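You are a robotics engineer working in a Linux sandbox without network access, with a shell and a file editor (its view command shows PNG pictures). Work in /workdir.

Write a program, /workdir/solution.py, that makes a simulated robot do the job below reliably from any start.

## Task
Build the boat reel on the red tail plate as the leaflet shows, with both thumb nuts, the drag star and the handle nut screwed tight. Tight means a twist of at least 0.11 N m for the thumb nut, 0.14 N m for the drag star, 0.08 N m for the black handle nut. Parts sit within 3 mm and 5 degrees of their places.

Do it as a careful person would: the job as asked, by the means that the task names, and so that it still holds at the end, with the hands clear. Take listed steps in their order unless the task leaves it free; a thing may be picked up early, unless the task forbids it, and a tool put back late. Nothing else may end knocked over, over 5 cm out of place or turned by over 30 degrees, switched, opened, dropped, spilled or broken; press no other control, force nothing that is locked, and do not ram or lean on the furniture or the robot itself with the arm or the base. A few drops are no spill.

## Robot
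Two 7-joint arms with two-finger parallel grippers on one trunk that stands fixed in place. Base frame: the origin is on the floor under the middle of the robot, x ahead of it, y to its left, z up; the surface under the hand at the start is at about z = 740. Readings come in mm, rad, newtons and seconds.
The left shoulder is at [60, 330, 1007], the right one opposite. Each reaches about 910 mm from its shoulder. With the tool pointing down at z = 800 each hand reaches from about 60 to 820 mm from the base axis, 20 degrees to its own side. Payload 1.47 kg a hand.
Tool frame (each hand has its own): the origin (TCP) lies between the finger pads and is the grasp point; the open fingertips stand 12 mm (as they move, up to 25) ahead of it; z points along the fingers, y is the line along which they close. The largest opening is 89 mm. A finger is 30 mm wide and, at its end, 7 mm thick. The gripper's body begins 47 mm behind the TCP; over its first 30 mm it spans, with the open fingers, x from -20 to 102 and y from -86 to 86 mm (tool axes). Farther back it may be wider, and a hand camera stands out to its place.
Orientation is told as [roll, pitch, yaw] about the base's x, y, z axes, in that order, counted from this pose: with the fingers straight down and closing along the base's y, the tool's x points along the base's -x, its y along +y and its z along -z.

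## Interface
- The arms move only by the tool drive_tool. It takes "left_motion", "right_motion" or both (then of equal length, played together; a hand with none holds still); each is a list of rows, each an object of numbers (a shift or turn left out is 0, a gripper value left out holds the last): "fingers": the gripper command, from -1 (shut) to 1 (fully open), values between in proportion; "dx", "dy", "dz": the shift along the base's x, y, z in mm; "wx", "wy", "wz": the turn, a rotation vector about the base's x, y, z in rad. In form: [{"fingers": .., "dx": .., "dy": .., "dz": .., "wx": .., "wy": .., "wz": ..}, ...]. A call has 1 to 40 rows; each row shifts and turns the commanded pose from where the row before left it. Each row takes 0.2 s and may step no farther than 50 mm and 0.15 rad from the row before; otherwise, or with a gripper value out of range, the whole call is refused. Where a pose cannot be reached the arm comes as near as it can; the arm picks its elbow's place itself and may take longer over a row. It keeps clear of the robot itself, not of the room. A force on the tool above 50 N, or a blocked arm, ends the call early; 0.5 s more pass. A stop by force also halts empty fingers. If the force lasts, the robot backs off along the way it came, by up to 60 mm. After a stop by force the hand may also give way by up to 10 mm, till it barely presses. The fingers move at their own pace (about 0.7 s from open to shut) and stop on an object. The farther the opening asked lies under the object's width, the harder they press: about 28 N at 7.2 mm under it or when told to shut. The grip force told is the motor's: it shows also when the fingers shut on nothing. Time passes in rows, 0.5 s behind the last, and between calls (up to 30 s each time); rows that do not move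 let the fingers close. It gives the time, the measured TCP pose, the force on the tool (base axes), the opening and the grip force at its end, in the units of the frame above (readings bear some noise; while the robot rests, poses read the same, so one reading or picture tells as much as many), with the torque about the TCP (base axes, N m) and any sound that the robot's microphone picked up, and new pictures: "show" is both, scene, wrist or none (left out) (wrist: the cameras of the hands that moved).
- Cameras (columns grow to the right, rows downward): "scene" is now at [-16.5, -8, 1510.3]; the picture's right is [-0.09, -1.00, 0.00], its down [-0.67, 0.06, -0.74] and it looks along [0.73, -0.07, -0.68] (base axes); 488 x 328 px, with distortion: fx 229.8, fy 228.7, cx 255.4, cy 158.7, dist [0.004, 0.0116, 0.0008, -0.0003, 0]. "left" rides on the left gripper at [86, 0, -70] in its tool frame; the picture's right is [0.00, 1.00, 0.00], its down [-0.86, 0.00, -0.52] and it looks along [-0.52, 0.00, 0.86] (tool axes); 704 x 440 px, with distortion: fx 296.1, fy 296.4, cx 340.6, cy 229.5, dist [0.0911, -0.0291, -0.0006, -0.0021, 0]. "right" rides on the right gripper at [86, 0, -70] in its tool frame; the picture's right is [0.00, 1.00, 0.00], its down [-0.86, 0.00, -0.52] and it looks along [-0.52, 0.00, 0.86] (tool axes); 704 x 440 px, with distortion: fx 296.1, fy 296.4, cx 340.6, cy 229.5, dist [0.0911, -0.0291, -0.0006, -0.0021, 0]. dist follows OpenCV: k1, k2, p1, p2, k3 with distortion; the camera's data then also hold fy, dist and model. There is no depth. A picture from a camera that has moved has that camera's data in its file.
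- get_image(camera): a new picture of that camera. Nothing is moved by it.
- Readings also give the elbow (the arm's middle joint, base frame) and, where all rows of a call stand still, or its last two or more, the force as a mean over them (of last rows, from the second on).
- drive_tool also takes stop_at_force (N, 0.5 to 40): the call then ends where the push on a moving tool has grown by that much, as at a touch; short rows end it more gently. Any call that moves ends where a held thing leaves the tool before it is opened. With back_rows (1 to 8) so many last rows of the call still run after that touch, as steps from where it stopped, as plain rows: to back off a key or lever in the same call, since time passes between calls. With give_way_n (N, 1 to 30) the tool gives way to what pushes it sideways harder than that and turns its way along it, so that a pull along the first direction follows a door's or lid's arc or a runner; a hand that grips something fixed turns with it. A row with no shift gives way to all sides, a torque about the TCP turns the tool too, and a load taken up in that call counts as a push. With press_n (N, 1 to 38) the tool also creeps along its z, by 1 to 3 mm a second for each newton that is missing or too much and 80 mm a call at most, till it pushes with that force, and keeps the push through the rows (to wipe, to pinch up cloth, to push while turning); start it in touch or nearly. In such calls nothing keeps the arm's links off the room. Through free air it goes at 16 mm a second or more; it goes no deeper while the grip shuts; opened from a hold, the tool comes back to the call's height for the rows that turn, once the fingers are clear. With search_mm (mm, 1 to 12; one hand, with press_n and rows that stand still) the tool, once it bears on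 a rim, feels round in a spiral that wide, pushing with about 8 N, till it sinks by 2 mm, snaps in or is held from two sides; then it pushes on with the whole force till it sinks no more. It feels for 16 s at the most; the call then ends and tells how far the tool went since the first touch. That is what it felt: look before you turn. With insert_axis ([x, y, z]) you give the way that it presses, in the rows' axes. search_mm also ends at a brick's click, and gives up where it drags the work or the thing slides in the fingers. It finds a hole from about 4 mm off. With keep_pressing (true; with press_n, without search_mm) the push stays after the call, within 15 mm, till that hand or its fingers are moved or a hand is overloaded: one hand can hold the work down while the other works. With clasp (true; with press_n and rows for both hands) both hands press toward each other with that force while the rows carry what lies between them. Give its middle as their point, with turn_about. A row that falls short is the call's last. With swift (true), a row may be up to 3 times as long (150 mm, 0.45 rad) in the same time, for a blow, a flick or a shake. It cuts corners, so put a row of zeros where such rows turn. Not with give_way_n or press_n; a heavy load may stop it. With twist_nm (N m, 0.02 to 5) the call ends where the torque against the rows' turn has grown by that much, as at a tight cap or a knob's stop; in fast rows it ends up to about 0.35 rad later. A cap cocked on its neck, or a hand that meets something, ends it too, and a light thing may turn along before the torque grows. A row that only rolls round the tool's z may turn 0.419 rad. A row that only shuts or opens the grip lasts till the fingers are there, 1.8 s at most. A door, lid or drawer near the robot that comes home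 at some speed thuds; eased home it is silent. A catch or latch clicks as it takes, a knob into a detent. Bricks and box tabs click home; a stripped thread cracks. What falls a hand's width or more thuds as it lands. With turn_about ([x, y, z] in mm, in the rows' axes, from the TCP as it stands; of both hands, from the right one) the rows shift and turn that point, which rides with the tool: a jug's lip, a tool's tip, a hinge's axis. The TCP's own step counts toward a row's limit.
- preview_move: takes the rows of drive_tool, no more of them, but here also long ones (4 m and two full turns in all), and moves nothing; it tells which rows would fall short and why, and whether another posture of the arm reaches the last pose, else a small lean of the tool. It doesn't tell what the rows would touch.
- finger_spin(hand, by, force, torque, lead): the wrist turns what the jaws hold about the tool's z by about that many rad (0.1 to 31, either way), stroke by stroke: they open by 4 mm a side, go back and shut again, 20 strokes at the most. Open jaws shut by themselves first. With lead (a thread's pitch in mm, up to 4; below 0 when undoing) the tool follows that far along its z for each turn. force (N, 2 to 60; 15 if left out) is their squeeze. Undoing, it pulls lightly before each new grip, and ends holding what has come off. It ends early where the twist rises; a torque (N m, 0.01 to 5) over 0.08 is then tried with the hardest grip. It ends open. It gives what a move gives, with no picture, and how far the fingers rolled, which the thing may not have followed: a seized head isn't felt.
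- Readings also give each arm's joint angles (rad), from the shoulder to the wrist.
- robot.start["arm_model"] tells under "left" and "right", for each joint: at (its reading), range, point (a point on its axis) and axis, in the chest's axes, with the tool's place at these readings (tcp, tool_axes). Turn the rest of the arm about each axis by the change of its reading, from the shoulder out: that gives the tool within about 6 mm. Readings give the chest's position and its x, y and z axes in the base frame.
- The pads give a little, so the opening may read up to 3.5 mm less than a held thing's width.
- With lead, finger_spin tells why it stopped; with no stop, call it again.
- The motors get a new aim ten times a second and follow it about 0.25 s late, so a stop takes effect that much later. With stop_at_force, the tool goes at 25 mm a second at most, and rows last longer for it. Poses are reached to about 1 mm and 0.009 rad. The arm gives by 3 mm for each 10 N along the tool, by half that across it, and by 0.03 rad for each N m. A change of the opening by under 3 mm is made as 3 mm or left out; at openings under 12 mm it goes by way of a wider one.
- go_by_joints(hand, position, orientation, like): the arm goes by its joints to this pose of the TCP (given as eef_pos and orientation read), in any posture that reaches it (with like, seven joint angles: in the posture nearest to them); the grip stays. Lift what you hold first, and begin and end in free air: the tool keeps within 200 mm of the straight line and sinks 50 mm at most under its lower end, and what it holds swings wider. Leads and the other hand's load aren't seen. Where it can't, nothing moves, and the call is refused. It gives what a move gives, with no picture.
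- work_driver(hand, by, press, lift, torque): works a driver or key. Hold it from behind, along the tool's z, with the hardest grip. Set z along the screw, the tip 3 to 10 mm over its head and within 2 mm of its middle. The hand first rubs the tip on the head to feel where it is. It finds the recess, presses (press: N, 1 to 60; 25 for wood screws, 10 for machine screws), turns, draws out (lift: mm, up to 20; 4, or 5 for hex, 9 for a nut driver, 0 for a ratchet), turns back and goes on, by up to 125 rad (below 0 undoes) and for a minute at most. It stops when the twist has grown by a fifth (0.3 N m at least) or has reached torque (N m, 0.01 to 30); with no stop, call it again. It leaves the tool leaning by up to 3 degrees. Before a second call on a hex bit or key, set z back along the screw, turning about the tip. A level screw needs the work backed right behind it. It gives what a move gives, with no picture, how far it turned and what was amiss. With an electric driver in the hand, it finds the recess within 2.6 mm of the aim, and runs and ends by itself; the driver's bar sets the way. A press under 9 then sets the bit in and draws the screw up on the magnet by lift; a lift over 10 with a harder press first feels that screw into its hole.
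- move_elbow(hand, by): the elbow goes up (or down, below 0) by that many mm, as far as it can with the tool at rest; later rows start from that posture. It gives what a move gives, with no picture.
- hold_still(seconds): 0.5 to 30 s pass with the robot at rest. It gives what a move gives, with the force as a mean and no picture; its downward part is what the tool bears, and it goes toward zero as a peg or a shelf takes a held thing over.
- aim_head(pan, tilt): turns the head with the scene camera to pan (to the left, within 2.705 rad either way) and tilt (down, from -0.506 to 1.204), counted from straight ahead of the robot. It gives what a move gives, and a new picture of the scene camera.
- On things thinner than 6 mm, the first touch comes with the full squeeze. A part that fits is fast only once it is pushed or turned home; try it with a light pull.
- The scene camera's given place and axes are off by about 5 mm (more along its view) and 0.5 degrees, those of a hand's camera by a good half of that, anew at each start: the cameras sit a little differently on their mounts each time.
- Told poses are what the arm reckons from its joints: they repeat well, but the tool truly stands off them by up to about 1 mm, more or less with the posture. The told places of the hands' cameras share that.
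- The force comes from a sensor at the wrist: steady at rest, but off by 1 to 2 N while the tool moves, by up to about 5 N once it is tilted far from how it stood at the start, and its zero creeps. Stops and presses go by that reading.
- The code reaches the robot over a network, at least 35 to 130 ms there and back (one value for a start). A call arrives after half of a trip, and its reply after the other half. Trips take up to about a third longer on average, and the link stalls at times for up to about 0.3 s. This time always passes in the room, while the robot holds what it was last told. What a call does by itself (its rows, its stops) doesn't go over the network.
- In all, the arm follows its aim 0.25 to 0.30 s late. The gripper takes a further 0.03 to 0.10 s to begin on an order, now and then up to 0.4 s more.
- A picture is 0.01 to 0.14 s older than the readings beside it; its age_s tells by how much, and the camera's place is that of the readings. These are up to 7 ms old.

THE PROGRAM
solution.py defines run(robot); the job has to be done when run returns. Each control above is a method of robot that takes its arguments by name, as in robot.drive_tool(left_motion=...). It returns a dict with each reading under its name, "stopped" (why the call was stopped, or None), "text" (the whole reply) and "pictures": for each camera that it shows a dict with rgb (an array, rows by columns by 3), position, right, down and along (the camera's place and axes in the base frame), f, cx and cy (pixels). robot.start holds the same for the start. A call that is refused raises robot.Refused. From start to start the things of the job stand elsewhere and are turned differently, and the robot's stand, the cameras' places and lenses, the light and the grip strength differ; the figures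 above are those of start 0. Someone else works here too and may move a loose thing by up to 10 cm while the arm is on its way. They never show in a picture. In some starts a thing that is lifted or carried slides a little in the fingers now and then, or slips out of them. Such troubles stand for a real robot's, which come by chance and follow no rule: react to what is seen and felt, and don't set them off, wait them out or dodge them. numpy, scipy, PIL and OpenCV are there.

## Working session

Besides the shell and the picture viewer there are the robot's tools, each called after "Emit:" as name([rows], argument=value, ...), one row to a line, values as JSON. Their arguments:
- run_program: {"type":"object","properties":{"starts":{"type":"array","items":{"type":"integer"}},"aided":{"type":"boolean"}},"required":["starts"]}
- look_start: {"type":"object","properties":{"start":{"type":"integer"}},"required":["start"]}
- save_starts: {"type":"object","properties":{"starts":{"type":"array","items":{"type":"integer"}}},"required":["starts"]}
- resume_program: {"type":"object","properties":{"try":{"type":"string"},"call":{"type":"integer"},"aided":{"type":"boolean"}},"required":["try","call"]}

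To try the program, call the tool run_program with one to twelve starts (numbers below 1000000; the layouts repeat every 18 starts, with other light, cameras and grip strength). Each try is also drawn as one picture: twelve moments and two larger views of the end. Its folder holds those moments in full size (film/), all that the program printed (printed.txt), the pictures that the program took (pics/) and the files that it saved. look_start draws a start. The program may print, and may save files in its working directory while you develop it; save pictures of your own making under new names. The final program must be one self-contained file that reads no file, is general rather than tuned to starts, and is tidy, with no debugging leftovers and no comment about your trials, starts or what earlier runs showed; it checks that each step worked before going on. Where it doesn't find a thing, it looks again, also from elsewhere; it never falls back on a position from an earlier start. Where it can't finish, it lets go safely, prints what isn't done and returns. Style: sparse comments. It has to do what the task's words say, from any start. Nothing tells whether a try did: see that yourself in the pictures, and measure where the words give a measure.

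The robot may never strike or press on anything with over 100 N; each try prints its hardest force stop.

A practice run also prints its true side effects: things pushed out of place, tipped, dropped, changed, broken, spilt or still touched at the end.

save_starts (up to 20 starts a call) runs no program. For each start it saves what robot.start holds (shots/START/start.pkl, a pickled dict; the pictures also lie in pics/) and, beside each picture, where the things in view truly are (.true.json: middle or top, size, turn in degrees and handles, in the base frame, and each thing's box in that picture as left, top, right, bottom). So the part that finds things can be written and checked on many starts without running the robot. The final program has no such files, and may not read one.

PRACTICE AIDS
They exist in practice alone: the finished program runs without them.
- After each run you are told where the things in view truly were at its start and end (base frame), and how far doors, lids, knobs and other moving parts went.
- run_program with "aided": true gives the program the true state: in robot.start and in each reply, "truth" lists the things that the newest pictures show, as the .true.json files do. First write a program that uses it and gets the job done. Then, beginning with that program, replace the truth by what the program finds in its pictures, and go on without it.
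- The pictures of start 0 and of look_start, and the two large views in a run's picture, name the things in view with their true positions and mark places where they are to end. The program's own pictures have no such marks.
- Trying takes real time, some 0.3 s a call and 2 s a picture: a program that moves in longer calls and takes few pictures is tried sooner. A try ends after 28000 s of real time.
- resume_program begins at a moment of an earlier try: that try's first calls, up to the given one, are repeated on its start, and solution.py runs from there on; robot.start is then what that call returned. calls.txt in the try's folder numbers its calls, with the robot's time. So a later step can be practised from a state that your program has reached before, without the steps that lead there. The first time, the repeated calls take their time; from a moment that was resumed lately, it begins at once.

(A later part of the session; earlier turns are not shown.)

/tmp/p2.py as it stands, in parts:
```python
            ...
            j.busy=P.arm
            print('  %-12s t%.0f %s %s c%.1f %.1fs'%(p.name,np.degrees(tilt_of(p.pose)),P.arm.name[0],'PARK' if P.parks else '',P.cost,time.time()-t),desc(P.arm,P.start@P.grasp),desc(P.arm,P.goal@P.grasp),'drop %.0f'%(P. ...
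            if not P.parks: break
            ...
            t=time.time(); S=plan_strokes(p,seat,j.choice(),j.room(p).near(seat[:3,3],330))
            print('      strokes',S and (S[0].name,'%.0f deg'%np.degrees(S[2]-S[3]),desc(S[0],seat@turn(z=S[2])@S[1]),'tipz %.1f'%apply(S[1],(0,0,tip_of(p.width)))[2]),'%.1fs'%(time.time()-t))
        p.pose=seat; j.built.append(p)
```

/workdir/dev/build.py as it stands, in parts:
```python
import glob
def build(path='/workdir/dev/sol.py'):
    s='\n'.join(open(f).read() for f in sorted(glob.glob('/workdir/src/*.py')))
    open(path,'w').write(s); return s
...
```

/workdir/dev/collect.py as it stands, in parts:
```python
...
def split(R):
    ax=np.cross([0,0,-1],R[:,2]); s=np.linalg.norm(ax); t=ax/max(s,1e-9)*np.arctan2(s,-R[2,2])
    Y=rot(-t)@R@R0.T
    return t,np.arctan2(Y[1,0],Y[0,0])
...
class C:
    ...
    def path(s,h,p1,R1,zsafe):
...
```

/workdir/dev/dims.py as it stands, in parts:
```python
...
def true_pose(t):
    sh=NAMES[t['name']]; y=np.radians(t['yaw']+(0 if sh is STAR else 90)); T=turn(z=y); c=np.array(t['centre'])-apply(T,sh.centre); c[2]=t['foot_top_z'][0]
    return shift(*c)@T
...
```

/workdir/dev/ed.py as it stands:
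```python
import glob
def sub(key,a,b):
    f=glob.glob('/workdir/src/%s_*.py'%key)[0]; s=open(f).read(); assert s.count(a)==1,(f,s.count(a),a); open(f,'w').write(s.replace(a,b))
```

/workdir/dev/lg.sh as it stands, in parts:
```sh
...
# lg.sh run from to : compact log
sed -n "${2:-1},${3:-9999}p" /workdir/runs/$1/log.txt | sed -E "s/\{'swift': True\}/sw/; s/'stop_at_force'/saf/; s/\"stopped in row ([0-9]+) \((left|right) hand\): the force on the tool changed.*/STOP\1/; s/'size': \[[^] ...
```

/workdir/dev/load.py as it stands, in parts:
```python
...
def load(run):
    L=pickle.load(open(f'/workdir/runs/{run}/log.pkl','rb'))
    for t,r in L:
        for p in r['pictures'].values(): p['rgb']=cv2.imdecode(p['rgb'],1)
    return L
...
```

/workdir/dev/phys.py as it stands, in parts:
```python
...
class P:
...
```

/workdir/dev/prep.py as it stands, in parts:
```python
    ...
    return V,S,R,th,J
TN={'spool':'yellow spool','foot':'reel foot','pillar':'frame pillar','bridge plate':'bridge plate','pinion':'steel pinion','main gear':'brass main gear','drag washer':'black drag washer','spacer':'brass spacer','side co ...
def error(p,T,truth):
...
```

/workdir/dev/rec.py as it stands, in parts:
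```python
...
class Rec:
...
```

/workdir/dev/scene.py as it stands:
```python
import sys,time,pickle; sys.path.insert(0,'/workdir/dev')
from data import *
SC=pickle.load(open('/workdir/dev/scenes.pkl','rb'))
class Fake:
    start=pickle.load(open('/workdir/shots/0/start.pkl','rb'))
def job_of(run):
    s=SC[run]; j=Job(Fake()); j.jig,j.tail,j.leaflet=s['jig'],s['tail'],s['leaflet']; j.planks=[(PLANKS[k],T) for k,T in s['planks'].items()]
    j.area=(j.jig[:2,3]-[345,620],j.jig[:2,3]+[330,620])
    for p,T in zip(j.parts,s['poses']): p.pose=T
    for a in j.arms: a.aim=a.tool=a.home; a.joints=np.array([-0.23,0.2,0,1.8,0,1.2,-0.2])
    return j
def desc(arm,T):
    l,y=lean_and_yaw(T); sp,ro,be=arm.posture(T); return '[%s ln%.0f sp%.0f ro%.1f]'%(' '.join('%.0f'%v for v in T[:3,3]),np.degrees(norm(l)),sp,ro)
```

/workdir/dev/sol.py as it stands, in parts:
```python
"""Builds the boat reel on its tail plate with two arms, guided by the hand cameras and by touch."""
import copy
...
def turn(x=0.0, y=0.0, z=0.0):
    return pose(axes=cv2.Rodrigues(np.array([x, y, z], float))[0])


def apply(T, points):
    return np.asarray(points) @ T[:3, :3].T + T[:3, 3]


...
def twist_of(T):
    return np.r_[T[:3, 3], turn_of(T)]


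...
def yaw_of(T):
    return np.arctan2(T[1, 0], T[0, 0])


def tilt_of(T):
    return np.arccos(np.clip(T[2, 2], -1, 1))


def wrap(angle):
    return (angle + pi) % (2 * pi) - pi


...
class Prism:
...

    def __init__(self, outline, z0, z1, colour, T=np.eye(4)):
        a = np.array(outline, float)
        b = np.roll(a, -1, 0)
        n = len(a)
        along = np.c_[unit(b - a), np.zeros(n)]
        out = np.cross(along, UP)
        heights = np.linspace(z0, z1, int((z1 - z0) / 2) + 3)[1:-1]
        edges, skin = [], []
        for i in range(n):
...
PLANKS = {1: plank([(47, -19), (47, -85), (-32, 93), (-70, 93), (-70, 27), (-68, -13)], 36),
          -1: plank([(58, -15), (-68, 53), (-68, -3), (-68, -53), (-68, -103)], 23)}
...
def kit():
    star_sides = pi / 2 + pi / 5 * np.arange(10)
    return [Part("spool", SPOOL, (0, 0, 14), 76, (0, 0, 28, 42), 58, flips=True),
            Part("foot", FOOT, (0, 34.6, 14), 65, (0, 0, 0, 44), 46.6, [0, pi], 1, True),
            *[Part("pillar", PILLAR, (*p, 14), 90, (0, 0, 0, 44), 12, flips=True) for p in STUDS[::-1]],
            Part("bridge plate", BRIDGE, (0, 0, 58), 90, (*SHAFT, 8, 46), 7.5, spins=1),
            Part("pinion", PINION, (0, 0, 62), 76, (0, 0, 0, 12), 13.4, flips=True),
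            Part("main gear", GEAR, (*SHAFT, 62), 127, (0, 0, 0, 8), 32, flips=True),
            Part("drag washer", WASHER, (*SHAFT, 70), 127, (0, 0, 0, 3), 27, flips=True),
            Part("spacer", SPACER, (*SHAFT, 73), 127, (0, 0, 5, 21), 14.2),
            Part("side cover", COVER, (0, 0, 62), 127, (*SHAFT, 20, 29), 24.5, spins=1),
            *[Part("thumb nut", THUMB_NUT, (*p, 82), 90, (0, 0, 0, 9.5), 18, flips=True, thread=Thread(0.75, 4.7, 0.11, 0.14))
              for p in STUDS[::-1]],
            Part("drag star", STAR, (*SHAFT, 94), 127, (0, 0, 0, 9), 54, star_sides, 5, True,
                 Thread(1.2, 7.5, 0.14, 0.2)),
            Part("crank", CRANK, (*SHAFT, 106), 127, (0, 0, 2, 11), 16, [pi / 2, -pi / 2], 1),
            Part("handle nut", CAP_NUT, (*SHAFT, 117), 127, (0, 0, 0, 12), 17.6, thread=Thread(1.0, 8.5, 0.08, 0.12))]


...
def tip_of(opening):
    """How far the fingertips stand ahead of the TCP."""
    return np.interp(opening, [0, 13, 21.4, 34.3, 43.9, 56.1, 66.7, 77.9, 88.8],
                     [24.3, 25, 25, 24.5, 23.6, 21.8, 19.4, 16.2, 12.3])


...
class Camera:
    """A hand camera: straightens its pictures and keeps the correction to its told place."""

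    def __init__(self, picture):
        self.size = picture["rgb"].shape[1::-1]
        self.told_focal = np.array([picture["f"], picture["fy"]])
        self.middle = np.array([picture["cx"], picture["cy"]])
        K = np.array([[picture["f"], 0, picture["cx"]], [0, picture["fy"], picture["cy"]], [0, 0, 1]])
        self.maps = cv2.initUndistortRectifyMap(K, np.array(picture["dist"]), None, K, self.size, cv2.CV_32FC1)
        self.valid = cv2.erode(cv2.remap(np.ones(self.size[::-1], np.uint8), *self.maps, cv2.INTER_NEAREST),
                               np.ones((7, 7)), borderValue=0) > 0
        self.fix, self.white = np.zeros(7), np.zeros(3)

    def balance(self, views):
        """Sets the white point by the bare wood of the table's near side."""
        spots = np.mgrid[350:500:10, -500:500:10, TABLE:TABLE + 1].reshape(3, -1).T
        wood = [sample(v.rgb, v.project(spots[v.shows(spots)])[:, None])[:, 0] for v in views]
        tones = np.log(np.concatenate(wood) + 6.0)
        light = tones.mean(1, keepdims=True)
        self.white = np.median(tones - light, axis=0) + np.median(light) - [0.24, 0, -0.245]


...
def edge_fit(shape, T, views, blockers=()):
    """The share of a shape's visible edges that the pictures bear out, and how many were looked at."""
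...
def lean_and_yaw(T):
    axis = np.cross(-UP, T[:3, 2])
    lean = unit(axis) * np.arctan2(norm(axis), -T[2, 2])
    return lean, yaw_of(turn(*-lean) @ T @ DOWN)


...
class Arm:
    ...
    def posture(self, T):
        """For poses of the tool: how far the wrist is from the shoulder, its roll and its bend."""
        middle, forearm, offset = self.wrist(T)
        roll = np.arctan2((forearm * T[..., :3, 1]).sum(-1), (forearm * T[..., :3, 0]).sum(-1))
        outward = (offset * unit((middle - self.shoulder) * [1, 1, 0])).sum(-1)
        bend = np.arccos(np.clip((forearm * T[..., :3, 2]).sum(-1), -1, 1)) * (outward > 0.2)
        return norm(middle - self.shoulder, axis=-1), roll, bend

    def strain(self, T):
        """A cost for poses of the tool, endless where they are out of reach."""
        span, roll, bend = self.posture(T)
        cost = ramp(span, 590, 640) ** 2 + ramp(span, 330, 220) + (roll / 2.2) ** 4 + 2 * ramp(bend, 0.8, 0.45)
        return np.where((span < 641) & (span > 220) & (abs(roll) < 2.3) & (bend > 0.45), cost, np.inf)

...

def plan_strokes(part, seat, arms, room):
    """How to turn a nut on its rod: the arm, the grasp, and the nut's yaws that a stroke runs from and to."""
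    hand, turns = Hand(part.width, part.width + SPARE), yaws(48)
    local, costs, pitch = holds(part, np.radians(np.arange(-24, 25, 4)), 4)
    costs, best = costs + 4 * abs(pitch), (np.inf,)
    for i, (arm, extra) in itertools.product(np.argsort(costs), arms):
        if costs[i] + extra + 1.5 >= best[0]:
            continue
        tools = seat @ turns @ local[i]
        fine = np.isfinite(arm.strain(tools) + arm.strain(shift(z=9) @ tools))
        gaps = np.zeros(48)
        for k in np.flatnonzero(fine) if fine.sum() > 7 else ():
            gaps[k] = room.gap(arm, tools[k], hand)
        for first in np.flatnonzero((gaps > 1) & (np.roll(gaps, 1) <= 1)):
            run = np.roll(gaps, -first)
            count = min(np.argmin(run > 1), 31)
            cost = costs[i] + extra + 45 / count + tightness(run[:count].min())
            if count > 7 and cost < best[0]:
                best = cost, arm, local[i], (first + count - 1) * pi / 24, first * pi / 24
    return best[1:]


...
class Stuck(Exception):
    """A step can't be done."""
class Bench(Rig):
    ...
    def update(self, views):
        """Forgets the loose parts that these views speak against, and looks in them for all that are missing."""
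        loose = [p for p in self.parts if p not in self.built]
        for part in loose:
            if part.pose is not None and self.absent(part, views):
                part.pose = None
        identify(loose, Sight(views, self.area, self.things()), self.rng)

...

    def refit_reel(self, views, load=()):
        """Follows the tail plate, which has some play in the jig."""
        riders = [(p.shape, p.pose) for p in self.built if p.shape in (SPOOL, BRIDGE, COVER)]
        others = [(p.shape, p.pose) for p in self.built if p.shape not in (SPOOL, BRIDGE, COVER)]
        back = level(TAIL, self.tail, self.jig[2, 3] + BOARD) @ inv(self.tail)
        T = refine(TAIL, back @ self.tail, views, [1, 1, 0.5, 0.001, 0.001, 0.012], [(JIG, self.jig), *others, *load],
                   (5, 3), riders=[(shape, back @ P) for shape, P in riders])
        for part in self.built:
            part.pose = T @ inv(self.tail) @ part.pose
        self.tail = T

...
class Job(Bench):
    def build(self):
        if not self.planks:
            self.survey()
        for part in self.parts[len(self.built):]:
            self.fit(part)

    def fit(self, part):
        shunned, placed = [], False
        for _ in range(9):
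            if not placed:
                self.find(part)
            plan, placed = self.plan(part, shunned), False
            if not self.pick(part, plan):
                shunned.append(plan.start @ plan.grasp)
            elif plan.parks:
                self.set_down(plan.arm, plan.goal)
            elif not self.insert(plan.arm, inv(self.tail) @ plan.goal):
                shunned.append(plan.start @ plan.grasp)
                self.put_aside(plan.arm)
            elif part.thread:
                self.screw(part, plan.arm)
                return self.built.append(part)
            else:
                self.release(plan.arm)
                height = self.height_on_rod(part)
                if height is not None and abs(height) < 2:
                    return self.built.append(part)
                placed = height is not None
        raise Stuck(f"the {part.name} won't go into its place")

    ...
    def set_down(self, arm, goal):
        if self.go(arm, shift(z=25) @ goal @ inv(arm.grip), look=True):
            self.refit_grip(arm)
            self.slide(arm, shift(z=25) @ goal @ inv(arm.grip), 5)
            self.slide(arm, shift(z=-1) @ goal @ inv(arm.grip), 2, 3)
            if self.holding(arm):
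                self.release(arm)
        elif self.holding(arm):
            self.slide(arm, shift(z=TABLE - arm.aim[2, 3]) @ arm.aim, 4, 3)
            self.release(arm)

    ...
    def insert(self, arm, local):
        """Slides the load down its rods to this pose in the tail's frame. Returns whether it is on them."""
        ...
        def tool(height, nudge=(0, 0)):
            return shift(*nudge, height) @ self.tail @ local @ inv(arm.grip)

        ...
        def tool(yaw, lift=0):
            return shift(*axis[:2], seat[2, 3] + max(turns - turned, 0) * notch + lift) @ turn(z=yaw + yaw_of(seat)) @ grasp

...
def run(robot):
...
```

```bash
cd /workdir; python3 - <<'E'
import sys; sys.path.insert(0,'/workdir/dev')
from ed import sub
sub('f','''    if tilt_of(start) > 1:
        rests += [(5 if tilt_of(start) > 2.2 else 12, 90), (6 if tilt_of(start) > 2.2 else 14, 78)]''','''    if tilt_of(start) > 2.2:
        rests += [(5, 90), (6, 102), (7.5, 112)]
    elif tilt_of(start) > 1:
        rests += [(12, 90), (14, 78)]''')
E
python3 /tmp/p2.py 007_start9 | tail -4
cat > dev/wrap.py <<'E'
"""Dev wrapper: logs calls and internal steps, checkpoints the Job, supports resume."""
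import sys,os,pickle,time,json,traceback,shutil
for k in ('OMP_NUM_THREADS','OPENBLAS_NUM_THREADS'): os.environ[k]='1'
sys.path.insert(0,'/workdir/dev')
import numpy as np, cv2
cv2.setNumThreads(1)
import sol
from sol import *
from rec import Rec
np.set_printoptions(precision=1,suppress=True,linewidth=220)
TN={'spool':'yellow spool','foot':'reel foot','pillar':'frame pillar','bridge plate':'bridge plate','pinion':'steel pinion','main gear':'brass main gear','drag washer':'black drag washer','spacer':'brass spacer','side cover':'red side cover','thumb nut':'thumb nut','drag star':'drag star','crank':'crank handle','handle nut':'black handle nut'}
R=None; TRUTH=[[]]; JOB=[None]
def note(*a): R.note('#',*a)
def f(v,d=1): return ' '.join('%.*f'%(d,a) for a in np.ravel(v))
def terr(p,T):
    if T is None: return 'None'
    c=apply(T,p.shape.centre); s='[%s] t%.0f y%.0f'%(f(c),np.degrees(tilt_of(T)),np.degrees(yaw_of(T)))
    ts=[t for t in TRUTH[0] if t['name']==TN[p.name]]
    if not ts: return s
    t=min(ts,key=lambda t:norm(t['centre']-c))
    return s+' TRUE d[%s] t%d y%d z%.0f'%(f(t['centre']-c),t['tilt'],np.degrees(wrap(np.radians(t['yaw']+(0 if p.spins==5 else 90)))),t['foot_top_z'][0])
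def desc(arm,T):
    l,y=lean_and_yaw(T); sp,ro,be=arm.posture(T); return '[%s ln%.0f sp%.0f ro%.1f]'%(f(T[:3,3],0),np.degrees(norm(l)),sp,ro)
def state(j):
    ix=lambda p:None if p is None else j.parts.index(p)
    d={k:v for k,v in j.__dict__.items() if k not in('robot','parts','built','planks','arms','busy','views','rng')}
    return dict(d=d,poses=[p.pose for p in j.parts],built=[ix(p) for p in j.built],planks=[T for _,T in j.planks],busy=j.busy and j.busy.name,rng=j.rng,
        arms=[dict(aim=a.aim,fix=a.camera.fix,white=a.camera.white,held=ix(a.held),grip=a.grip) for a in j.arms])
def restore(j,s):
    j.__dict__.update(s['d']); j.rng=s['rng']
    for p,T in zip(j.parts,s['poses']): p.pose=T
    j.built=[j.parts[i] for i in s['built']]; j.planks=list(zip(PLANKS.values(),s['planks']))
    for a,t in zip(j.arms,s['arms']):
        a.aim,a.grip=t['aim'],t['grip']; a.camera.fix,a.camera.white=t['fix'],t['white']; a.held=None if t['held'] is None else j.parts[t['held']]
        if a.name==s['busy']: j.busy=a
def hook(cls,name,after=None,before=None):
    if not hasattr(cls,name): return
    g=getattr(cls,name)
    def h(*a,**k):
        b=before(*a,**k) if before else None; t=time.process_time()
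        r=g(*a,**k)
        if after:
            try: after(r,b,time.process_time()-t,*a,**k)
            except Exception: note('hook error',name,traceback.format_exc())
        return r
    setattr(cls,name,h)
def ck(j,p):
    R.tag=p.name.replace(' ','_'); pickle.dump(state(j),open('ck%d.pkl'%R.n,'wb')); note('FIT',p.name,'call',R.n)
    if len(j.built)>=STOP[0]: raise Stuck('dev stop')
STOP=[99]
def take(j,reply):
    if reply.get('pictures') and 'truth' in reply: TRUTH[0]=reply['truth']
    if 'out of reach' in reply['text']: note('REACH',[f(a.joints,2) for a in j.arms if a is j.busy])
def tail_err(j):
    ts=[t for t in TRUTH[0] if t['name']=='tail plate']
    return '[%s] y%.1f'%(f(j.tail[:3,3]),np.degrees(yaw_of(j.tail)))+(' TRUE %s y%d z%d'%(f(np.array(ts[0]['centre'][:2])+[0,6],0),ts[0]['yaw']+90,ts[0]['foot_top_z'][0]) if ts else '')
hook(Job,'fit',before=ck)
hook(Rig,'take',before=take)
hook(Job,'survey',lambda r,b,t,j:[note('SURVEY %.0fs'%t,tail_err(j),*[f(a.camera.fix*[1,1,1,1e3,1e3,1e3,1e3]) for a in j.arms])]+[note('  ',p.name,terr(p,p.pose)) for p in j.parts])
hook(Job,'inspect',lambda r,b,t,j,p:note('INSPECT %.0fs'%t,p.name,r,terr(p,p.pose)))
hook(Job,'plan',lambda P,b,t,j,p,*a:note('PLAN %.0fs'%t,p.name,P.arm.name,'PARK' if P.parks else '','c%.1f'%P.cost,desc(P.arm,P.start@P.grasp),desc(P.arm,P.goal@P.grasp),'goal z%.0f t%.0f'%(P.goal[2,3],np.degrees(tilt_of(P.goal))),'tipz %.1f'%apply(P.grasp,(0,0,tip_of(p.width)))[2]))
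hook(Job,'pick',lambda r,b,t,j,p,P:note('PICK',r))
hook(Job,'go',lambda r,b,t,j,a,T,*x,**k:r or note('GO FAILED',desc(a,T),f(a.joints,2)))
hook(Job,'refit_grip',lambda r,b,t,j,a,*x:note('GRIP moved',f(twist_of(inv(b)@a.grip)*[1,1,1,57,57,57]),'e%.2f n%.0f'%edge_fit(a.held.shape,a.tool@a.grip,j.views),terr(a.held,a.tool@a.grip)),lambda j,a,*x:a.grip)
hook(Job,'refit_reel',lambda r,b,t,j,*x:note('REEL',tail_err(j)))
hook(Job,'insert',lambda r,b,t,j,a,L:note('INSERT',r,a.held and 'h%.1f'%(inv(j.tail@a.held.seat)@a.tool@a.grip)[2,3]))
hook(Job,'height_on_rod',lambda r,b,t,j,p:note('HEIGHT',r,terr(p,p.pose)))
hook(Job,'screw',lambda r,b,t,j,p,*a:note('SCREWED',terr(p,p.pose)))
hook(sol,'plan_strokes',lambda S,b,t,p,seat,*a:note('STROKES',S and (S[0].name,'%.0f deg'%np.degrees(S[2]-S[3]),desc(S[0],seat@turn(z=S[2])@S[1]))))
def main(robot,ckpt=None,stop=99):
    global R
    shutil.copy('/workdir/dev/sol.py','sol_used.py'); STOP[0]=stop
    R=Rec(robot,int(ckpt.split('/ck')[1]) if ckpt else 0)
    if ckpt:
        R.start={**robot.start,'pictures':pickle.load(open('/workdir/shots/0/start.pkl','rb'))['pictures']}
        hook(Job,'__init__',lambda r,b,t,j,*a:restore(j,pickle.load(open('/workdir/runs/%s.pkl'%ckpt,'rb'))))
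    try: sol.run(R)
    except Exception: note(traceback.format_exc()); print(traceback.format_exc()[-600:])
    note('END cpu %.0f'%time.process_time())
E
cat > dev/mk.sh <<'E'
#!/bin/bash
# mk.sh [args for wrap.main]
cd /workdir; python3 dev/build.py; python3 -m pyflakes dev/sol.py 2>/dev/null
printf "import sys; sys.path.insert(0,'/workdir/dev')\nimport wrap\ndef run(robot): wrap.main(robot,%s)\n" "$1" > solution.py
E
chmod +x dev/mk.sh; dev/mk.sh; cat solution.py
```

```text
  handle nut   t167 r PARK c10.5 2.2s [583 -330 770 ln5 sp467 ro-0.3] [436 4 769 ln50 sp395 ro-2.2] tilt 112 tipz 11.0
  handle nut   t112 r PARK c13.0 3.5s [450 -0 774 ln4 sp446 ro-0.9] [444 5 770 ln18 sp428 ro-1.8] tilt 90 tipz 7.0
  handle nut   t90 r PARK c6.6 3.0s [457 -5 770 ln18 sp462 ro-1.0] [434 4 769 ln52 sp395 ro-2.3] tilt 20 tipz 8.0
      strokes ('right', '225 deg', '[690 -72 897 ln0 sp621 ro1.7]', 'tipz 3.0') 0.5s
import sys; sys.path.insert(0,'/workdir/dev')
import wrap
def run(robot): wrap.main(robot,)
```

```bash
cd /workdir; dev/mk.sh "stop=5"
```

```text
(no output)
```

Emit:
run_program(starts=[10,1], aided=true)

```text
start 10: the program ran to its end; ended at 386 s after 143 calls; force stops 0; side effects: none; picture: runs/017_start10/film.png
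truly, at the start (base frame, mm): yellow spool middle [443.0, 51.0, 761.0], turned 59.0 degrees; frame pillar middle [498.0, 349.0, 762.0], turned 126.0 degrees; frame pillar middle [473.0, 296.0, 762.0], turned 140.0 degrees; reel foot middle [622.0, 140.0, 774.0], turned -149.0 degrees; bridge plate middle [656.0, 270.0, 794.0], turned -90.0 degrees; steel pinion middle [429.0, 125.0, 746.0], turned 166.0 degrees; brass main gear middle [666.0, 404.0, 744.0], turned -28.0 degrees; black drag washer middle [542.0, -190.0, 760.0], turned -90.0 degrees; brass spacer middle [693.0, -330.0, 762.0], turned -31.0 degrees; red side cover middle [635.0, -199.0, 767.0], turned -172.0 degrees; crank handle middle [645.0, -395.0, 769.0], turned -90.0 degrees; thumb nut middle [560.0, -346.0, 757.0], turned -79.0 degrees; thumb nut middle [582.0, -481.0, 745.0], turned -81.0 degrees; drag star middle [704.0, -461.0, 744.0], turned -14.0 degrees; black handle nut middle [477.0, -237.0, 748.0], turned -173.0 degrees; drive board middle [610.0, -295.0, 751.0], turned -90.0 degrees
truly, at the end (base frame, mm): yellow spool middle [591.0, -50.0, 787.0], turned 66.0 degrees; frame pillar middle [552.0, -50.0, 788.0], turned 79.0 degrees; reel foot middle [591.0, -12.0, 788.0], turned -90.0 degrees; bridge plate middle [591.0, -50.0, 845.0], turned -90.0 degrees; steel pinion middle [429.0, 125.0, 746.0], turned 166.0 degrees; brass main gear middle [666.0, 404.0, 744.0], turned -28.0 degrees; black drag washer middle [542.0, -190.0, 760.0], turned -90.0 degrees; brass spacer middle [693.0, -330.0, 762.0], turned -31.0 degrees; red side cover middle [635.0, -199.0, 767.0], turned -172.0 degrees; crank handle middle [645.0, -395.0, 769.0], turned -90.0 degrees; thumb nut middle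 [560.0, -346.0, 757.0], turned -79.0 degrees; thumb nut middle [582.0, -481.0, 745.0], turned -81.0 degrees; drag star middle [704.0, -461.0, 744.0], turned -14.0 degrees; black handle nut middle [477.0, -237.0, 748.0], turned -173.0 degrees; drive board middle [610.0, -295.0, 751.0], turned -90.0 degrees; frame board middle [610.0, 195.0, 758.0], turned -90.0 degrees
Stopped: dev stop. Not fitted: pinion, main gear, drag washer, spacer, side cover, thumb nut, thumb nut, drag star, crank, handle nut

start 1: the program ran to its end; ended at 318 s after 113 calls; force stops 0; side effects: none; picture: runs/017_start1/film.png
truly, at the start (base frame, mm): yellow spool middle [749.0, 265.0, 761.0], turned -173.0 degrees; frame pillar middle [701.0, 132.0, 774.0], turned 155.0 degrees; frame pillar middle [477.0, 183.0, 762.0], turned -27.0 degrees; reel foot middle [478.0, 256.0, 748.0], turned 177.0 degrees; bridge plate middle [656.0, 270.0, 794.0], turned -90.0 degrees; steel pinion middle [484.0, -6.0, 746.0], turned -20.0 degrees; brass main gear middle [554.0, 70.0, 756.0], turned 119.0 degrees; black drag washer middle [534.0, -194.0, 760.0], turned -88.0 degrees; brass spacer middle [653.0, -484.0, 750.0], turned -43.0 degrees; red side cover middle [647.0, -218.0, 767.0], turned -88.0 degrees; crank handle middle [643.0, -396.0, 769.0], turned -88.0 degrees; thumb nut middle [559.0, -262.0, 757.0], turned -78.0 degrees; thumb nut middle [337.0, -345.0, 745.0], turned -55.0 degrees; drag star middle [567.0, -324.0, 756.0], turned -38.0 degrees; black handle nut middle [496.0, -362.0, 748.0], turned -117.0 degrees; frame board middle [610.0, 195.0, 758.0], turned -90.0 degrees
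truly, at the end (base frame, mm): yellow spool middle [590.0, -50.0, 787.0], turned -118.0 degrees; frame pillar middle [630.0, -50.0, 788.0], turned 168.0 degrees; frame pillar middle [552.0, -50.0, 788.0], turned -121.0 degrees; reel foot middle [590.0, -12.0, 788.0], turned -90.0 degrees; bridge plate middle [591.0, -50.0, 845.0], turned -90.0 degrees; steel pinion middle [484.0, -6.0, 746.0], turned -20.0 degrees; brass main gear middle [554.0, 70.0, 756.0], turned 119.0 degrees; black drag washer middle [534.0, -194.0, 760.0], turned -88.0 degrees; brass spacer middle [653.0, -484.0, 750.0], turned -43.0 degrees; red side cover middle [647.0, -218.0, 767.0], turned -88.0 degrees; crank handle middle [643.0, -396.0, 769.0], turned -88.0 degrees; thumb nut middle [559.0, -262.0, 757.0], turned -78.0 degrees; thumb nut middle [337.0, -345.0, 745.0], turned -55.0 degrees; drag star middle [567.0, -324.0, 756.0], turned -38.0 degrees; black handle nut middle [496.0, -362.0, 748.0], turned -117.0 degrees; drive board middle [605.0, -297.0, 751.0], turned -88.0 degrees
Stopped: dev stop. Not fitted: pinion, main gear, drag washer, spacer, side cover, thumb nut, thumb nut, drag star, crank, handle nut
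```

```bash
cd /workdir; cat > dev/ns.sh <<'E'
#!/bin/bash
# ns.sh run [width] : the notes only
grep '^#' /workdir/runs/$1/log.txt | cut -c3-${2:-170}
E
chmod +x dev/ns.sh; dev/ns.sh 017_start10; dev/ns.sh 017_start1 | tail -n +17
```

```text
SURVEY 15s [590.7 -48.6 752.5] y-0.1 TRUE 590 -50 y0 z752 -0.6 2.8 -0.9 -4.1 -4.8 5.9 -4.3 2.6 -1.6 -4.3 -4.0 2.9 2.6 -6.4
   spool [442.4 52.0 761.3] t0 y67 TRUE d[0.6 -1.0 -0.3] t0 y149 z740
   foot [620.8 141.0 774.0] t0 y-59 TRUE d[1.2 -1.0 -0.0] t0 y-58 z752
   pillar [473.1 297.7 761.9] t0 y-65 TRUE d[-0.1 -1.7 0.1] t0 y-130 z740
   pillar [497.5 350.3 761.9] t0 y60 TRUE d[0.5 -1.3 0.1] t0 y-144 z740
   bridge plate [654.7 271.2 795.1] t0 y-0 TRUE d[1.3 -1.2 -1.1] t0 y0 z760
   pinion [429.1 126.5 746.0] t0 y25 TRUE d[-0.1 -1.5 -0.0] t0 y-104 z740
   main gear [665.7 405.0 744.0] t0 y78 TRUE d[0.3 -1.0 -0.0] t0 y62 z740
   drag washer [543.0 -188.5 760.8] t0 y136 TRUE d[-1.0 -1.5 -0.8] t0 y0 z759
   spacer [694.3 -328.6 762.5] t0 y-34 TRUE d[-1.3 -1.4 -0.5] t0 y58 z752
   side cover [636.4 -197.5 767.0] t0 y-82 TRUE d[-1.4 -1.5 -0.0] t0 y-82 z752
   thumb nut [582.4 -480.4 744.7] t0 y-112 TRUE d[-0.4 -0.6 0.3] t0 y9 z740
   thumb nut [561.1 -344.8 756.8] t0 y-82 TRUE d[-1.1 -1.2 0.2] t0 y11 z752
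   drag star [701.0 -460.1 744.5] t0 y-158 TRUE d[3.0 -0.9 -0.5] t0 y-13 z740
   crank [645.6 -393.9 768.7] t0 y-0 TRUE d[-0.6 -1.1 0.3] t0 y0 z752
   handle nut [478.4 -235.3 747.4] t0 y-170 TRUE d[-1.4 -1.7 0.6] t0 y-83 z740
FIT spool call 25
INSPECT 0s spool True [444.1 52.1 761.3] t0 y96 TRUE d[-1.1 -1.1 -0.3] t0 y149 z740
PLAN 22s spool right  c2.2 [444 52 793 ln0 sp467 ro-0.4] [591 -49 827 ln0 sp529 ro0.6] goal z774 t0 tipz 32.0
PICK False
INSPECT 0s spool True [378.7 93.1 761.3] t0 y161 TRUE d[-0.7 -1.1 -0.3] t0 y148 z740
PLAN 24s spool right  c2.5 [379 93 792 ln0 sp455 ro0.1] [591 -49 826 ln0 sp529 ro0.6] goal z774 t0 tipz 31.0
PICK True
GRIP moved 0.3 0.3 -0.6 0.2 -0.1 -0.0 e0.82 n163 [590.8 -49.1 858.0] t0 y165 TRUE d[-0.8 -0.9 0.0] t0 y154 z837
REEL [591.1 -49.2 752.6] y-0.0 TRUE 590 -50 y0 z752
INSERT True h6.7
HEIGHT -0.18716547060137145 [591.1 -49.2 787.9] t0 y165 TRUE d[-1.1 -0.8 -0.9] t0 y155 z766
FIT foot call 46
INSPECT 0s foot True [622.6 140.7 774.0] t0 y-59 TRUE d[-0.6 -0.7 -0.0] t0 y-58 z752
PLAN 0s foot right  c0.5 [620 139 807 ln15 sp594 ro-0.2] [591 -15 822 ln15 sp515 ro1.3] goal z767 t0 tipz 33.0
PICK True
GO FAILED [591 -15 881 ln15 sp523 ro1.2] -0.28 0.70 0.95 1.65 -0.41 0.94 -0.84
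INSERT False h73.9
INSPECT 3s foot False [617.1 46.4 751.2] t69 y-2 TRUE d[-1.1 -0.4 -0.2] t69 y0 z735
INSPECT 1s foot True [616.0 47.0 751.1] t68 y-1 TRUE d[0.0 -1.0 -0.1] t69 y0 z735
PLAN 2s foot left  c9.2 [616 74 781 ln53 sp507 ro-2.1] [591 -30 837 ln15 sp610 ro-0.9] goal z779 t0 tipz 35.5
PICK True
GRIP moved 0.3 -2.4 -1.2 -0.8 -0.1 1.0 e0.67 n154 [592.1 -13.7 845.8] t1 y1 TRUE d[-0.1 -0.3 -1.8] t2 y4 z821
REEL [590.2 -48.9 752.2] y-0.2 TRUE 590 -50 y0 z752
GRIP moved 0.3 0.2 -1.3 0.7 -0.2 2.6 e0.77 n158 [590.5 -11.1 843.6] t1 y2 TRUE d[-0.5 0.1 -0.6] t1 y4 z820
REEL [590.2 -48.8 752.2] y-0.3 TRUE 590 -50 y0 z752
GRIP moved 0.1 0.7 -0.1 -0.1 -0.0 1.0 e0.74 n158 [590.0 -10.3 828.4] t0 y1 TRUE d[-0.0 -0.7 -0.4] t2 y2 z805
REEL [590.3 -48.1 752.2] y0.1 TRUE 590 -49 y0 z752
INSERT True h10.2
HEIGHT -0.5654815489525618 [590.2 -10.4 788.2] t0 y0 TRUE d[-0.2 -1.6 -0.2] t0 y2 z766
FIT pillar call 84
INSPECT 0s pillar True [472.8 297.0 761.8] t0 y-53 TRUE d[0.2 -1.0 0.2] t0 y-130 z740
PLAN 7s pillar left  c0.9 [482 298 775 ln0 sp347 ro0.2] [638 -48 802 ln0 sp616 ro0.6] goal z766 t0 tipz 10.5
PICK True
GRIP moved -0.7 -0.1 -0.0 0.1 -0.1 0.0 e0.85 n28 [627.9 -47.1 871.8] t0 y-60 TRUE d[1.1 -0.9 0.2] t0 y-137 z850
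REEL [590.3 -47.3 752.7] y0.2 TRUE 590 -49 y0 z752
GRIP moved 0.0 0.1 -0.1 0.1 -0.0 -0.0 e0.86 n28 [629.5 -47.1 865.8] t0 y-60 TRUE d[0.5 -0.9 0.2] t0 y-137 z844
REEL [590.3 -47.5 752.6] y0.2 TRUE 590 -49 y0 z752
GRIP moved 0.1 0.2 0.0 0.4 -0.2 0.0 e0.72 n28 [629.3 -47.5 804.1] t1 y-60 TRUE d[0.7 -1.5 0.9] t0 y-137 z783
REEL [591.1 -47.7 752.9] y0.1 TRUE 590 -49 y0 z752
INSERT True h-1.4
HEIGHT 0.21879569266775434 [630.1 -47.7 788.8] t0 y-60 TRUE d[-1.1 -1.3 -0.8] t0 y-140 z766
FIT pillar call 113
INSPECT 0s pillar True [497.4 350.1 761.8] t0 y-163 TRUE d[0.6 -1.1 0.2] t0 y-144 z740
PLAN 5s pillar left  c0.4 [493 345 783 ln5 sp374 ro0.7] [545 -48 810 ln5 sp559 ro0.6] goal z767 t0 tipz 18.0
PICK True
GRIP moved 1.8 0.6 0.2 0.1 -0.1 -0.0 e0.83 n34 [550.5 -47.5 873.8] t0 y150 TRUE d[-0.5 -0.5 0.2] t0 y168 z852
REEL [591.1 -48.4 752.1] y-0.2 TRUE 590 -49 y0 z752
INSERT True h-0.2
HEIGHT -0.4601867269568629 [552.1 -48.3 787.9] t0 y150 TRUE d[-0.1 -1.7 0.1] t0 y168 z766
FIT bridge plate call 126
INSPECT 1s bridge plate True [655.8 271.1 794.7] t0 y-0 TRUE d[0.2 -1.1 -0.7] t0 y0 z760
PLAN 1s bridge plate left  c-0.5 [656 248 793 ln0 sp525 ro-0.9] [591 -71 843 ln0 sp596 ro-0.4] goal z810 t0 tipz 8.5
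PICK True
GRIP moved 0.7 1.3 0.0 0.2 -0.1 -0.6 e0.85 n119 [590.8 -47.2 885.5] t0 y-1 TRUE d[0.2 -1.8 -0.5] t0 y0 z851
REEL [591.4 -48.3 752.3] y-0.3 TRUE 590 -49 y0 z752
GRIP moved -0.4 -0.4 0.0 0.3 -0.1 0.7 e0.83 n117 [591.5 -48.9 880.0] t1 y0 TRUE d[-0.5 -2.1 -0.0] t1 y0 z845
REEL [591.1 -48.2 752.5] y-0.3 TRUE 590 -49 y0 z752
INSERT True h-0.9
HEIGHT -0.07030934587771753 [591.1 -48.2 845.4] t0 y-0 TRUE d[-0.1 -1.8 -0.4] t0 y0 z810
FIT pinion call 142
END cpu 86
FIT spool call 25
INSPECT 0s spool True [748.7 265.5 761.2] t0 y80 TRUE d[0.3 -0.5 -0.2] t0 y-83 z740
PLAN 15s spool left  c2.5 [741 267 790 ln5 sp587 ro-0.1] [584 -56 816 ln5 sp575 ro1.5] goal z766 t0 tipz 29.0
PICK True
GRIP moved -0.2 0.4 -0.5 0.5 0.0 -0.0 e0.81 n145 [590.8 -50.0 857.3] t1 y135 TRUE d[0.2 0.0 -0.3] t0 y-27 z836
REEL [590.2 -49.7 752.2] y-0.1 TRUE 590 -50 y0 z752
INSERT True h-0.2
HEIGHT 0.030855863889996726 [590.2 -49.7 787.5] t0 y135 TRUE d[-0.2 -0.3 -0.5] t0 y-27 z766
FIT foot call 39
INSPECT 1s foot True [478.1 256.5 748.3] t90 y90 TRUE d[-0.1 -0.5 -0.3] t90 y-93 z740
PLAN 3s foot right PARK c2.5 [457 256 770 ln48 sp564 ro-1.8] [405 -45 783 ln42 sp556 ro0.1] goal z740 t0 tipz 25.5
PICK True
GRIP moved -0.3 1.6 0.5 0.8 -0.1 0.2 e0.76 n98 [389.9 -62.4 787.6] t1 y135 TRUE d[1.1 1.4 0.4] t0 y136 z766
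INSPECT 0s foot True [391.2 -58.4 762.0] t0 y135 TRUE d[-0.2 0.4 0.0] t0 y135 z740
PLAN 0s foot right  c0.7 [391 -58 796 ln0 sp354 ro0.1] [590 -12 822 ln0 sp546 ro-2.1] goal z766 t0 tipz 33.0
PICK True
GRIP moved -0.1 -0.5 0.1 0.8 0.0 -0.1 e0.69 n148 [590.2 -12.6 848.0] t1 y-0 TRUE d[-0.2 0.6 -0.0] t0 y0 z826
REEL [590.2 -50.8 751.7] y-0.0 TRUE 590 -50 y0 z752
INSERT True h0.4
HEIGHT -0.7609239734410949 [590.2 -13.1 787.7] t0 y-0 TRUE d[-0.2 1.1 0.3] t0 y0 z766
FIT pillar call 66
INSPECT 0s pillar True [700.7 132.6 773.8] t0 y-73 TRUE d[0.3 -0.6 0.2] t0 y-114 z752
PLAN 7s pillar left  c0.6 [707 131 792 ln5 sp581 ro0.1] [636 -51 806 ln5 sp598 ro0.6] goal z766 t0 tipz 15.5
PICK True
GRIP moved -0.4 -0.9 -0.1 -0.2 0.1 0.0 e0.80 n26 [628.5 -50.7 872.2] t0 y-60 TRUE d[0.5 -0.3 -0.2] t0 y-102 z850
REEL [589.7 -49.4 752.1] y0.1 TRUE 590 -50 y0 z752
INSERT True h-0.1
HEIGHT -1.238640106088269 [628.6 -49.3 788.0] t0 y-60 TRUE d[1.4 -0.7 0.0] t0 y-102 z766
FIT pillar call 80
INSPECT 0s pillar True [476.9 183.1 761.9] t0 y-41 TRUE d[0.1 -0.1 0.1] t0 y63 z740
PLAN 3s pillar right  c-0.0 [477 175 775 ln5 sp564 ro0.8] [542 -50 801 ln5 sp465 ro-0.6] goal z766 t0 tipz 10.5
PICK True
GRIP moved 0.4 0.1 0.2 -0.1 0.0 -0.0 e0.76 n28 [550.5 -49.5 872.1] t0 y-135 TRUE d[0.5 0.5 -0.1] t0 y-31 z850
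REEL [590.7 -50.3 752.0] y-0.2 TRUE 590 -50 y0 z752
GRIP moved 0.4 0.2 0.2 -0.1 -0.0 0.0 e0.76 n33 [552.2 -50.4 866.3] t0 y-135 TRUE d[-0.2 0.4 0.7] t0 y-31 z845
REEL [590.5 -50.6 751.9] y-0.2 TRUE 590 -50 y0 z752
INSERT True h0.1
HEIGHT -0.6278320370428219 [551.5 -50.5 787.8] t0 y-135 TRUE d[0.5 0.5 0.2] t0 y-31 z766
FIT bridge plate call 98
INSPECT 1s bridge plate True [655.8 269.9 794.5] t0 y0 TRUE d[0.2 0.1 -0.5] t0 y0 z760
PLAN 1s bridge plate left  c-0.5 [656 247 793 ln0 sp527 ro-0.9] [590 -74 843 ln0 sp596 ro-0.4] goal z810 t0 tipz 8.5
PICK True
GRIP moved -0.2 0.1 -0.4 0.2 -0.2 0.3 e0.83 n113 [590.6 -51.2 885.0] t0 y0 TRUE d[0.4 0.2 0.0] t0 y0 z850
REEL [590.3 -49.6 751.8] y0.2 TRUE 590 -50 y0 z752
INSERT True h-0.0
HEIGHT -0.1944185645156722 [590.3 -49.6 844.7] t0 y0 TRUE d[0.7 -0.4 0.3] t0 y0 z810
FIT pinion call 112
END cpu 51
```

```bash
cd /workdir; grep -v '^#' runs/017_start10/log.txt | sed -n '33,113p' | sed -E "s/\{'swift': True\}/sw/; s/'stop_at_force'/saf/; s/\"stopped in row ([0-9]+) \((left|right) hand\): the force on the tool changed.*/STOP\1/; s/-?0\.00[0-9]/0/g; s/\|[^]]*\]/]/; s/ M\[[^]]*\]//" | cut -c1-170
```

```text
33 107.1 spool   r[443.5 51.9 849.3] F[-0.2 0.3 -0.3] w70.0 g0 
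34 108.8 spool  sw r[448.2 50.4 840.6] F[-0.2 -0.1 -0.3] w88.8 g0 
35 111.3 spool  sw r[444.2 73.1 843.0] F[-0.2 0.3 -0.2] w88.8 g0 
36 137.0 spool  sw r[378.3 93.0 847.5] F[-0.2 0.2 -0.1] w70.0 g0 
37 139.1 spool  {saf: 5} r[378.5 92.6 814.8] F[-0.1 0.1 -0.3] w70.0 g0 
38 141.5 spool  {saf: 4} r[379.3 92.4 792.9] F[-0.3 0.4 -0.2] w70.0 g0 
39 143.1 spool   r[379.3 92.2 793.0] F[0.0 0.4 -0.3] w58.0 g24 
40 145.4 spool   r[379.5 92.4 828.6] F[-0.2 0.4 -1.6] w58.0 g24 
41 148.5 spool  sw r[591.0 -49.1 890.2] F[-0.2 0.2 -1.6] w57.7 g24 
42 149.6 spool   r[592.0 -50.6 886.9] F[-0.4 0.5 -1.2] w57.7 g24 
43 152.4 spool  {saf: 3.5} r[591.2 -49.8 876.8] F[-0.8 0.9 -1.5] w57.7 g24 
44 157.2 spool  {saf: 4} r[591.1 -49.8 826.8] F[-0.4 0.4 -1.5] w57.7 g23 
45 158.3 spool   r[591.5 -50.2 826.7] F[0.0 0.5 -0.2] w67.2 g0 
46 160.5 spool   r[591.2 -49.9 882.4] F[-0.1 0.2 -0.4] w67.2 g0 
47 162.6 foot  sw r[599.1 155.9 834.7] F[0.1 0.6 -0.3] w88.8 g0 
48 165.3 foot  sw r[563.5 127.2 872.6] F[0.0 0.9 -0.2] w88.8 g0 
49 167.6 foot  sw r[607.3 132.1 860.1] F[0.2 0.5 0.0] w58.8 g0 
50 169.7 foot  {saf: 5} r[615.6 136.0 828.4] F[0.0 0.8 -0.1] w58.8 g0 
51 172.1 foot  {saf: 4} r[619.6 139.5 806.8] F[0.0 0.6 -0.1] w58.8 g0 
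52 173.7 foot   r[619.7 139.5 807.2] F[-0.1 0.5 -0.1] w46.8 g24 
53 176.0 foot   r[620.1 138.8 842.3] F[-0.5 0.7 -0.6] w46.8 g24 
54 178.7 foot  sw r[591.1 -14.8 895.4] F[-0.2 0.5 -0.5] w0.0 g17 ['stopped in row 10 (right hand): the held thing left the tool; the commanded pose is now the measured on
55 180.1 foot   r[590.8 -15.2 925.6] F[-0.3 0.3 -0.4] w0.0 g17 
56 182.3 foot  sw r[615.1 3.0 832.3] F[-0.2 0.1 -0.5] w88.8 g0 
57 184.9 foot  sw r[547.8 4.1 813.5] F[0.2 0.5 0.0] w88.8 g0 
58 189.0 foot  sw r[602.2 -37.7 863.4] F[-0.3 0.2 -0.7] w88.8 g0 
59 192.2 foot  sw r[539.6 -460.5 980.5] F[-0.4 0.3 -0.5] w88.8 g0 
60 195.9 foot  sw l[534.4 24.3 849.9] F[0.2 0.0 -0.3] w88.8 g0 
61 198.4 foot  sw l[581.3 45.4 843.9] F[0.0 0.2 0.0] w88.8 g0 
62 201.1 foot  sw l[590.9 69.3 830.3] F[-0.1 -0.1 0.0] w88.8 g0 
63 203.3 foot  sw l[643.5 69.4 812.3] F[0.3 -0.3 0.3] w88.8 g0 
64 209.3 foot  sw l[617.4 117.6 814.5] F[0.1 -0.2 -0.1] w58.8 g0 
65 211.4 foot  {saf: 5} l[616.9 92.8 794.2] F[0.2 -0.3 -0.1] w58.8 g0 
66 213.8 foot  {saf: 4} l[617.1 74.7 780.4] F[0.3 -0.1 0.2] w58.8 g0 
67 215.4 foot   l[616.6 75.0 780.6] F[0.1 -0.3 0.1] w46.8 g24 
68 217.7 foot   l[616.7 74.4 816.2] F[0.2 -0.1 -0.8] w46.8 g24 
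69 220.9 foot  sw l[592.0 -28.9 882.9] F[0.2 0.1 -0.7] w46.8 g24 
70 222.0 foot   l[590.1 -27.0 880.1] F[-0.3 0.3 -0.5] w46.8 g24 
71 223.9 foot  {saf: 3.5} l[590.1 -27.5 878.0] F[-0.1 0.0 0.5] w46.8 g24 [STOP7
72 225.0 foot   l[590.0 -27.0 881.6] F[-0.2 0.0 -0.8] w46.8 g23 
73 225.9 foot   l[588.6 -26.2 882.9] F[-0.1 0.1 -0.4] w46.8 g23 
74 228.7 foot  {saf: 3.5} l[589.0 -26.0 874.0] F[0.0 -0.1 1.2] w46.8 g23 
75 230.6 foot  {saf: 4} l[588.6 -27.0 862.1] F[-0.2 -0.2 -1.1] w46.8 g23 [STOP7
76 231.7 foot   l[588.9 -26.4 866.7] F[-0.7 -0.3 -1.4] w46.8 g23 
77 232.7 foot   l[588.6 -25.4 866.5] F[0.0 -1.1 -0.7] w46.8 g23 
78 235.4 foot  {saf: 3.5} l[588.5 -25.4 859.5] F[0.5 -0.6 0.1] w46.8 g23 [STOP11
79 236.5 foot   l[588.5 -25.1 863.7] F[0.3 -0.1 -0.4] w46.8 g24 
80 237.3 foot   l[589.2 -27.2 863.4] F[-1.4 0.9 -0.2] w46.8 g23 
81 240.1 foot  {saf: 3.5} l[589.1 -27.1 853.9] F[-0.2 0.1 -0.4] w46.8 g23 
82 242.2 foot  {saf: 4} l[589.1 -27.3 836.8] F[0.0 0.2 -0.7] w46.8 g23 
83 243.2 foot   l[589.2 -27.3 837.0] F[0.3 0.2 0.0] w56.0 g0 
84 245.4 foot   l[588.3 -41.7 889.6] F[0.2 0.2 -0.2] w56.0 g0 
85 248.6 pillar  sw l[467.4 310.5 836.5] F[0.2 -0.2 0.0] w88.8 g0 
86 251.1 pillar  sw l[476.8 301.3 841.7] F[0.2 0.1 0.4] w88.8 g0 
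87 261.4 pillar  sw l[481.9 297.9 830.1] F[0.0 0.2 0.2] w23.5 g0 
88 263.5 pillar  {saf: 5} l[480.8 297.7 797.3] F[0.3 0.4 0.1] w23.5 g0 
89 265.9 pillar  {saf: 4} l[480.9 297.9 775.7] F[-0.3 0.2 0.2] w23.5 g0 
90 267.0 pillar   l[480.8 298.0 775.7] F[0.0 0.1 0.1] w12.0 g24 
91 269.2 pillar   l[480.5 297.9 811.3] F[-0.1 -0.2 -0.4] w12.0 g24 
92 273.1 pillar  sw l[637.1 -47.6 885.7] F[0.1 0.1 -0.1] w12.0 g24 
93 274.1 pillar   l[639.8 -47.8 882.4] F[0.3 -0.1 -0.5] w12.0 g24 
94 276.9 pillar  {saf: 3.5} l[638.5 -47.9 876.0] F[-0.4 0.1 0.6] w12.0 g24 [STOP11
95 277.9 pillar   l[638.7 -47.6 879.7] F[0.0 0.3 -0.2] w12.0 g24 
96 278.8 pillar   l[638.6 -47.7 879.4] F[0.0 0.1 -0.4] w12.0 g24 
97 281.7 pillar  {saf: 3.5} l[638.6 -48.4 869.9] F[-2.1 0.1 0.2] w12.0 g23 
98 287.1 pillar  {saf: 4} l[638.2 -48.3 814.4] F[-1.4 0.1 -0.8] w12.0 g24 [STOP24
99 288.1 pillar   l[638.4 -48.2 818.0] F[-2.5 -1.0 -1.3] w12.0 g24 
100 288.9 pillar   l[638.5 -47.8 819.2] F[-2.6 -1.3 -0.4] w12.0 g24 
101 291.5 pillar  {saf: 3.5} l[638.6 -48.0 812.5] F[-1.2 0.0 -0.6] w12.0 g24 [STOP10
102 292.5 pillar   l[638.6 -47.7 815.6] F[-1.9 -1.9 -1.3] w12.0 g24 
103 293.4 pillar   l[638.9 -48.2 816.1] F[-4.8 1.3 -0.5] w12.0 g24 
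104 296.6 pillar  {saf: 3.5} l[638.8 -48.6 807.7] F[-3.5 0.1 -0.6] w12.0 g24 [STOP11
105 297.6 pillar   l[639.0 -48.6 811.3] F[-2.8 -0.4 -1.0] w12.0 g24 
106 298.5 pillar   l[639.0 -48.9 811.5] F[-6.0 -0.4 -0.6] w12.0 g24 
107 299.9 pillar  {saf: 3.5} l[639.0 -48.6 811.8] F[-1.7 0.2 -0.3] w12.0 g24 [STOP5
108 301.0 pillar   l[639.0 -48.7 814.5] F[-0.7 0.2 -0.2] w12.0 g24 
109 301.8 pillar   l[638.1 -48.6 814.2] F[-0.1 0.2 -0.1] w12.0 g24 
110 304.6 pillar  {saf: 3.5} l[638.3 -48.7 805.2] F[0.1 -0.1 -0.5] w12.0 g24 
111 305.7 pillar  {saf: 4} l[637.6 -48.7 801.2] F[0.7 0.4 1.0] w12.0 g24 
112 306.7 pillar   l[637.7 -48.7 799.9] F[0.0 0.5 -0.3] w20.7 g0 
113 308.9 pillar   l[638.7 -48.9 856.0] F[-0.2 0.3 -0.1] w20.7 g0 
```

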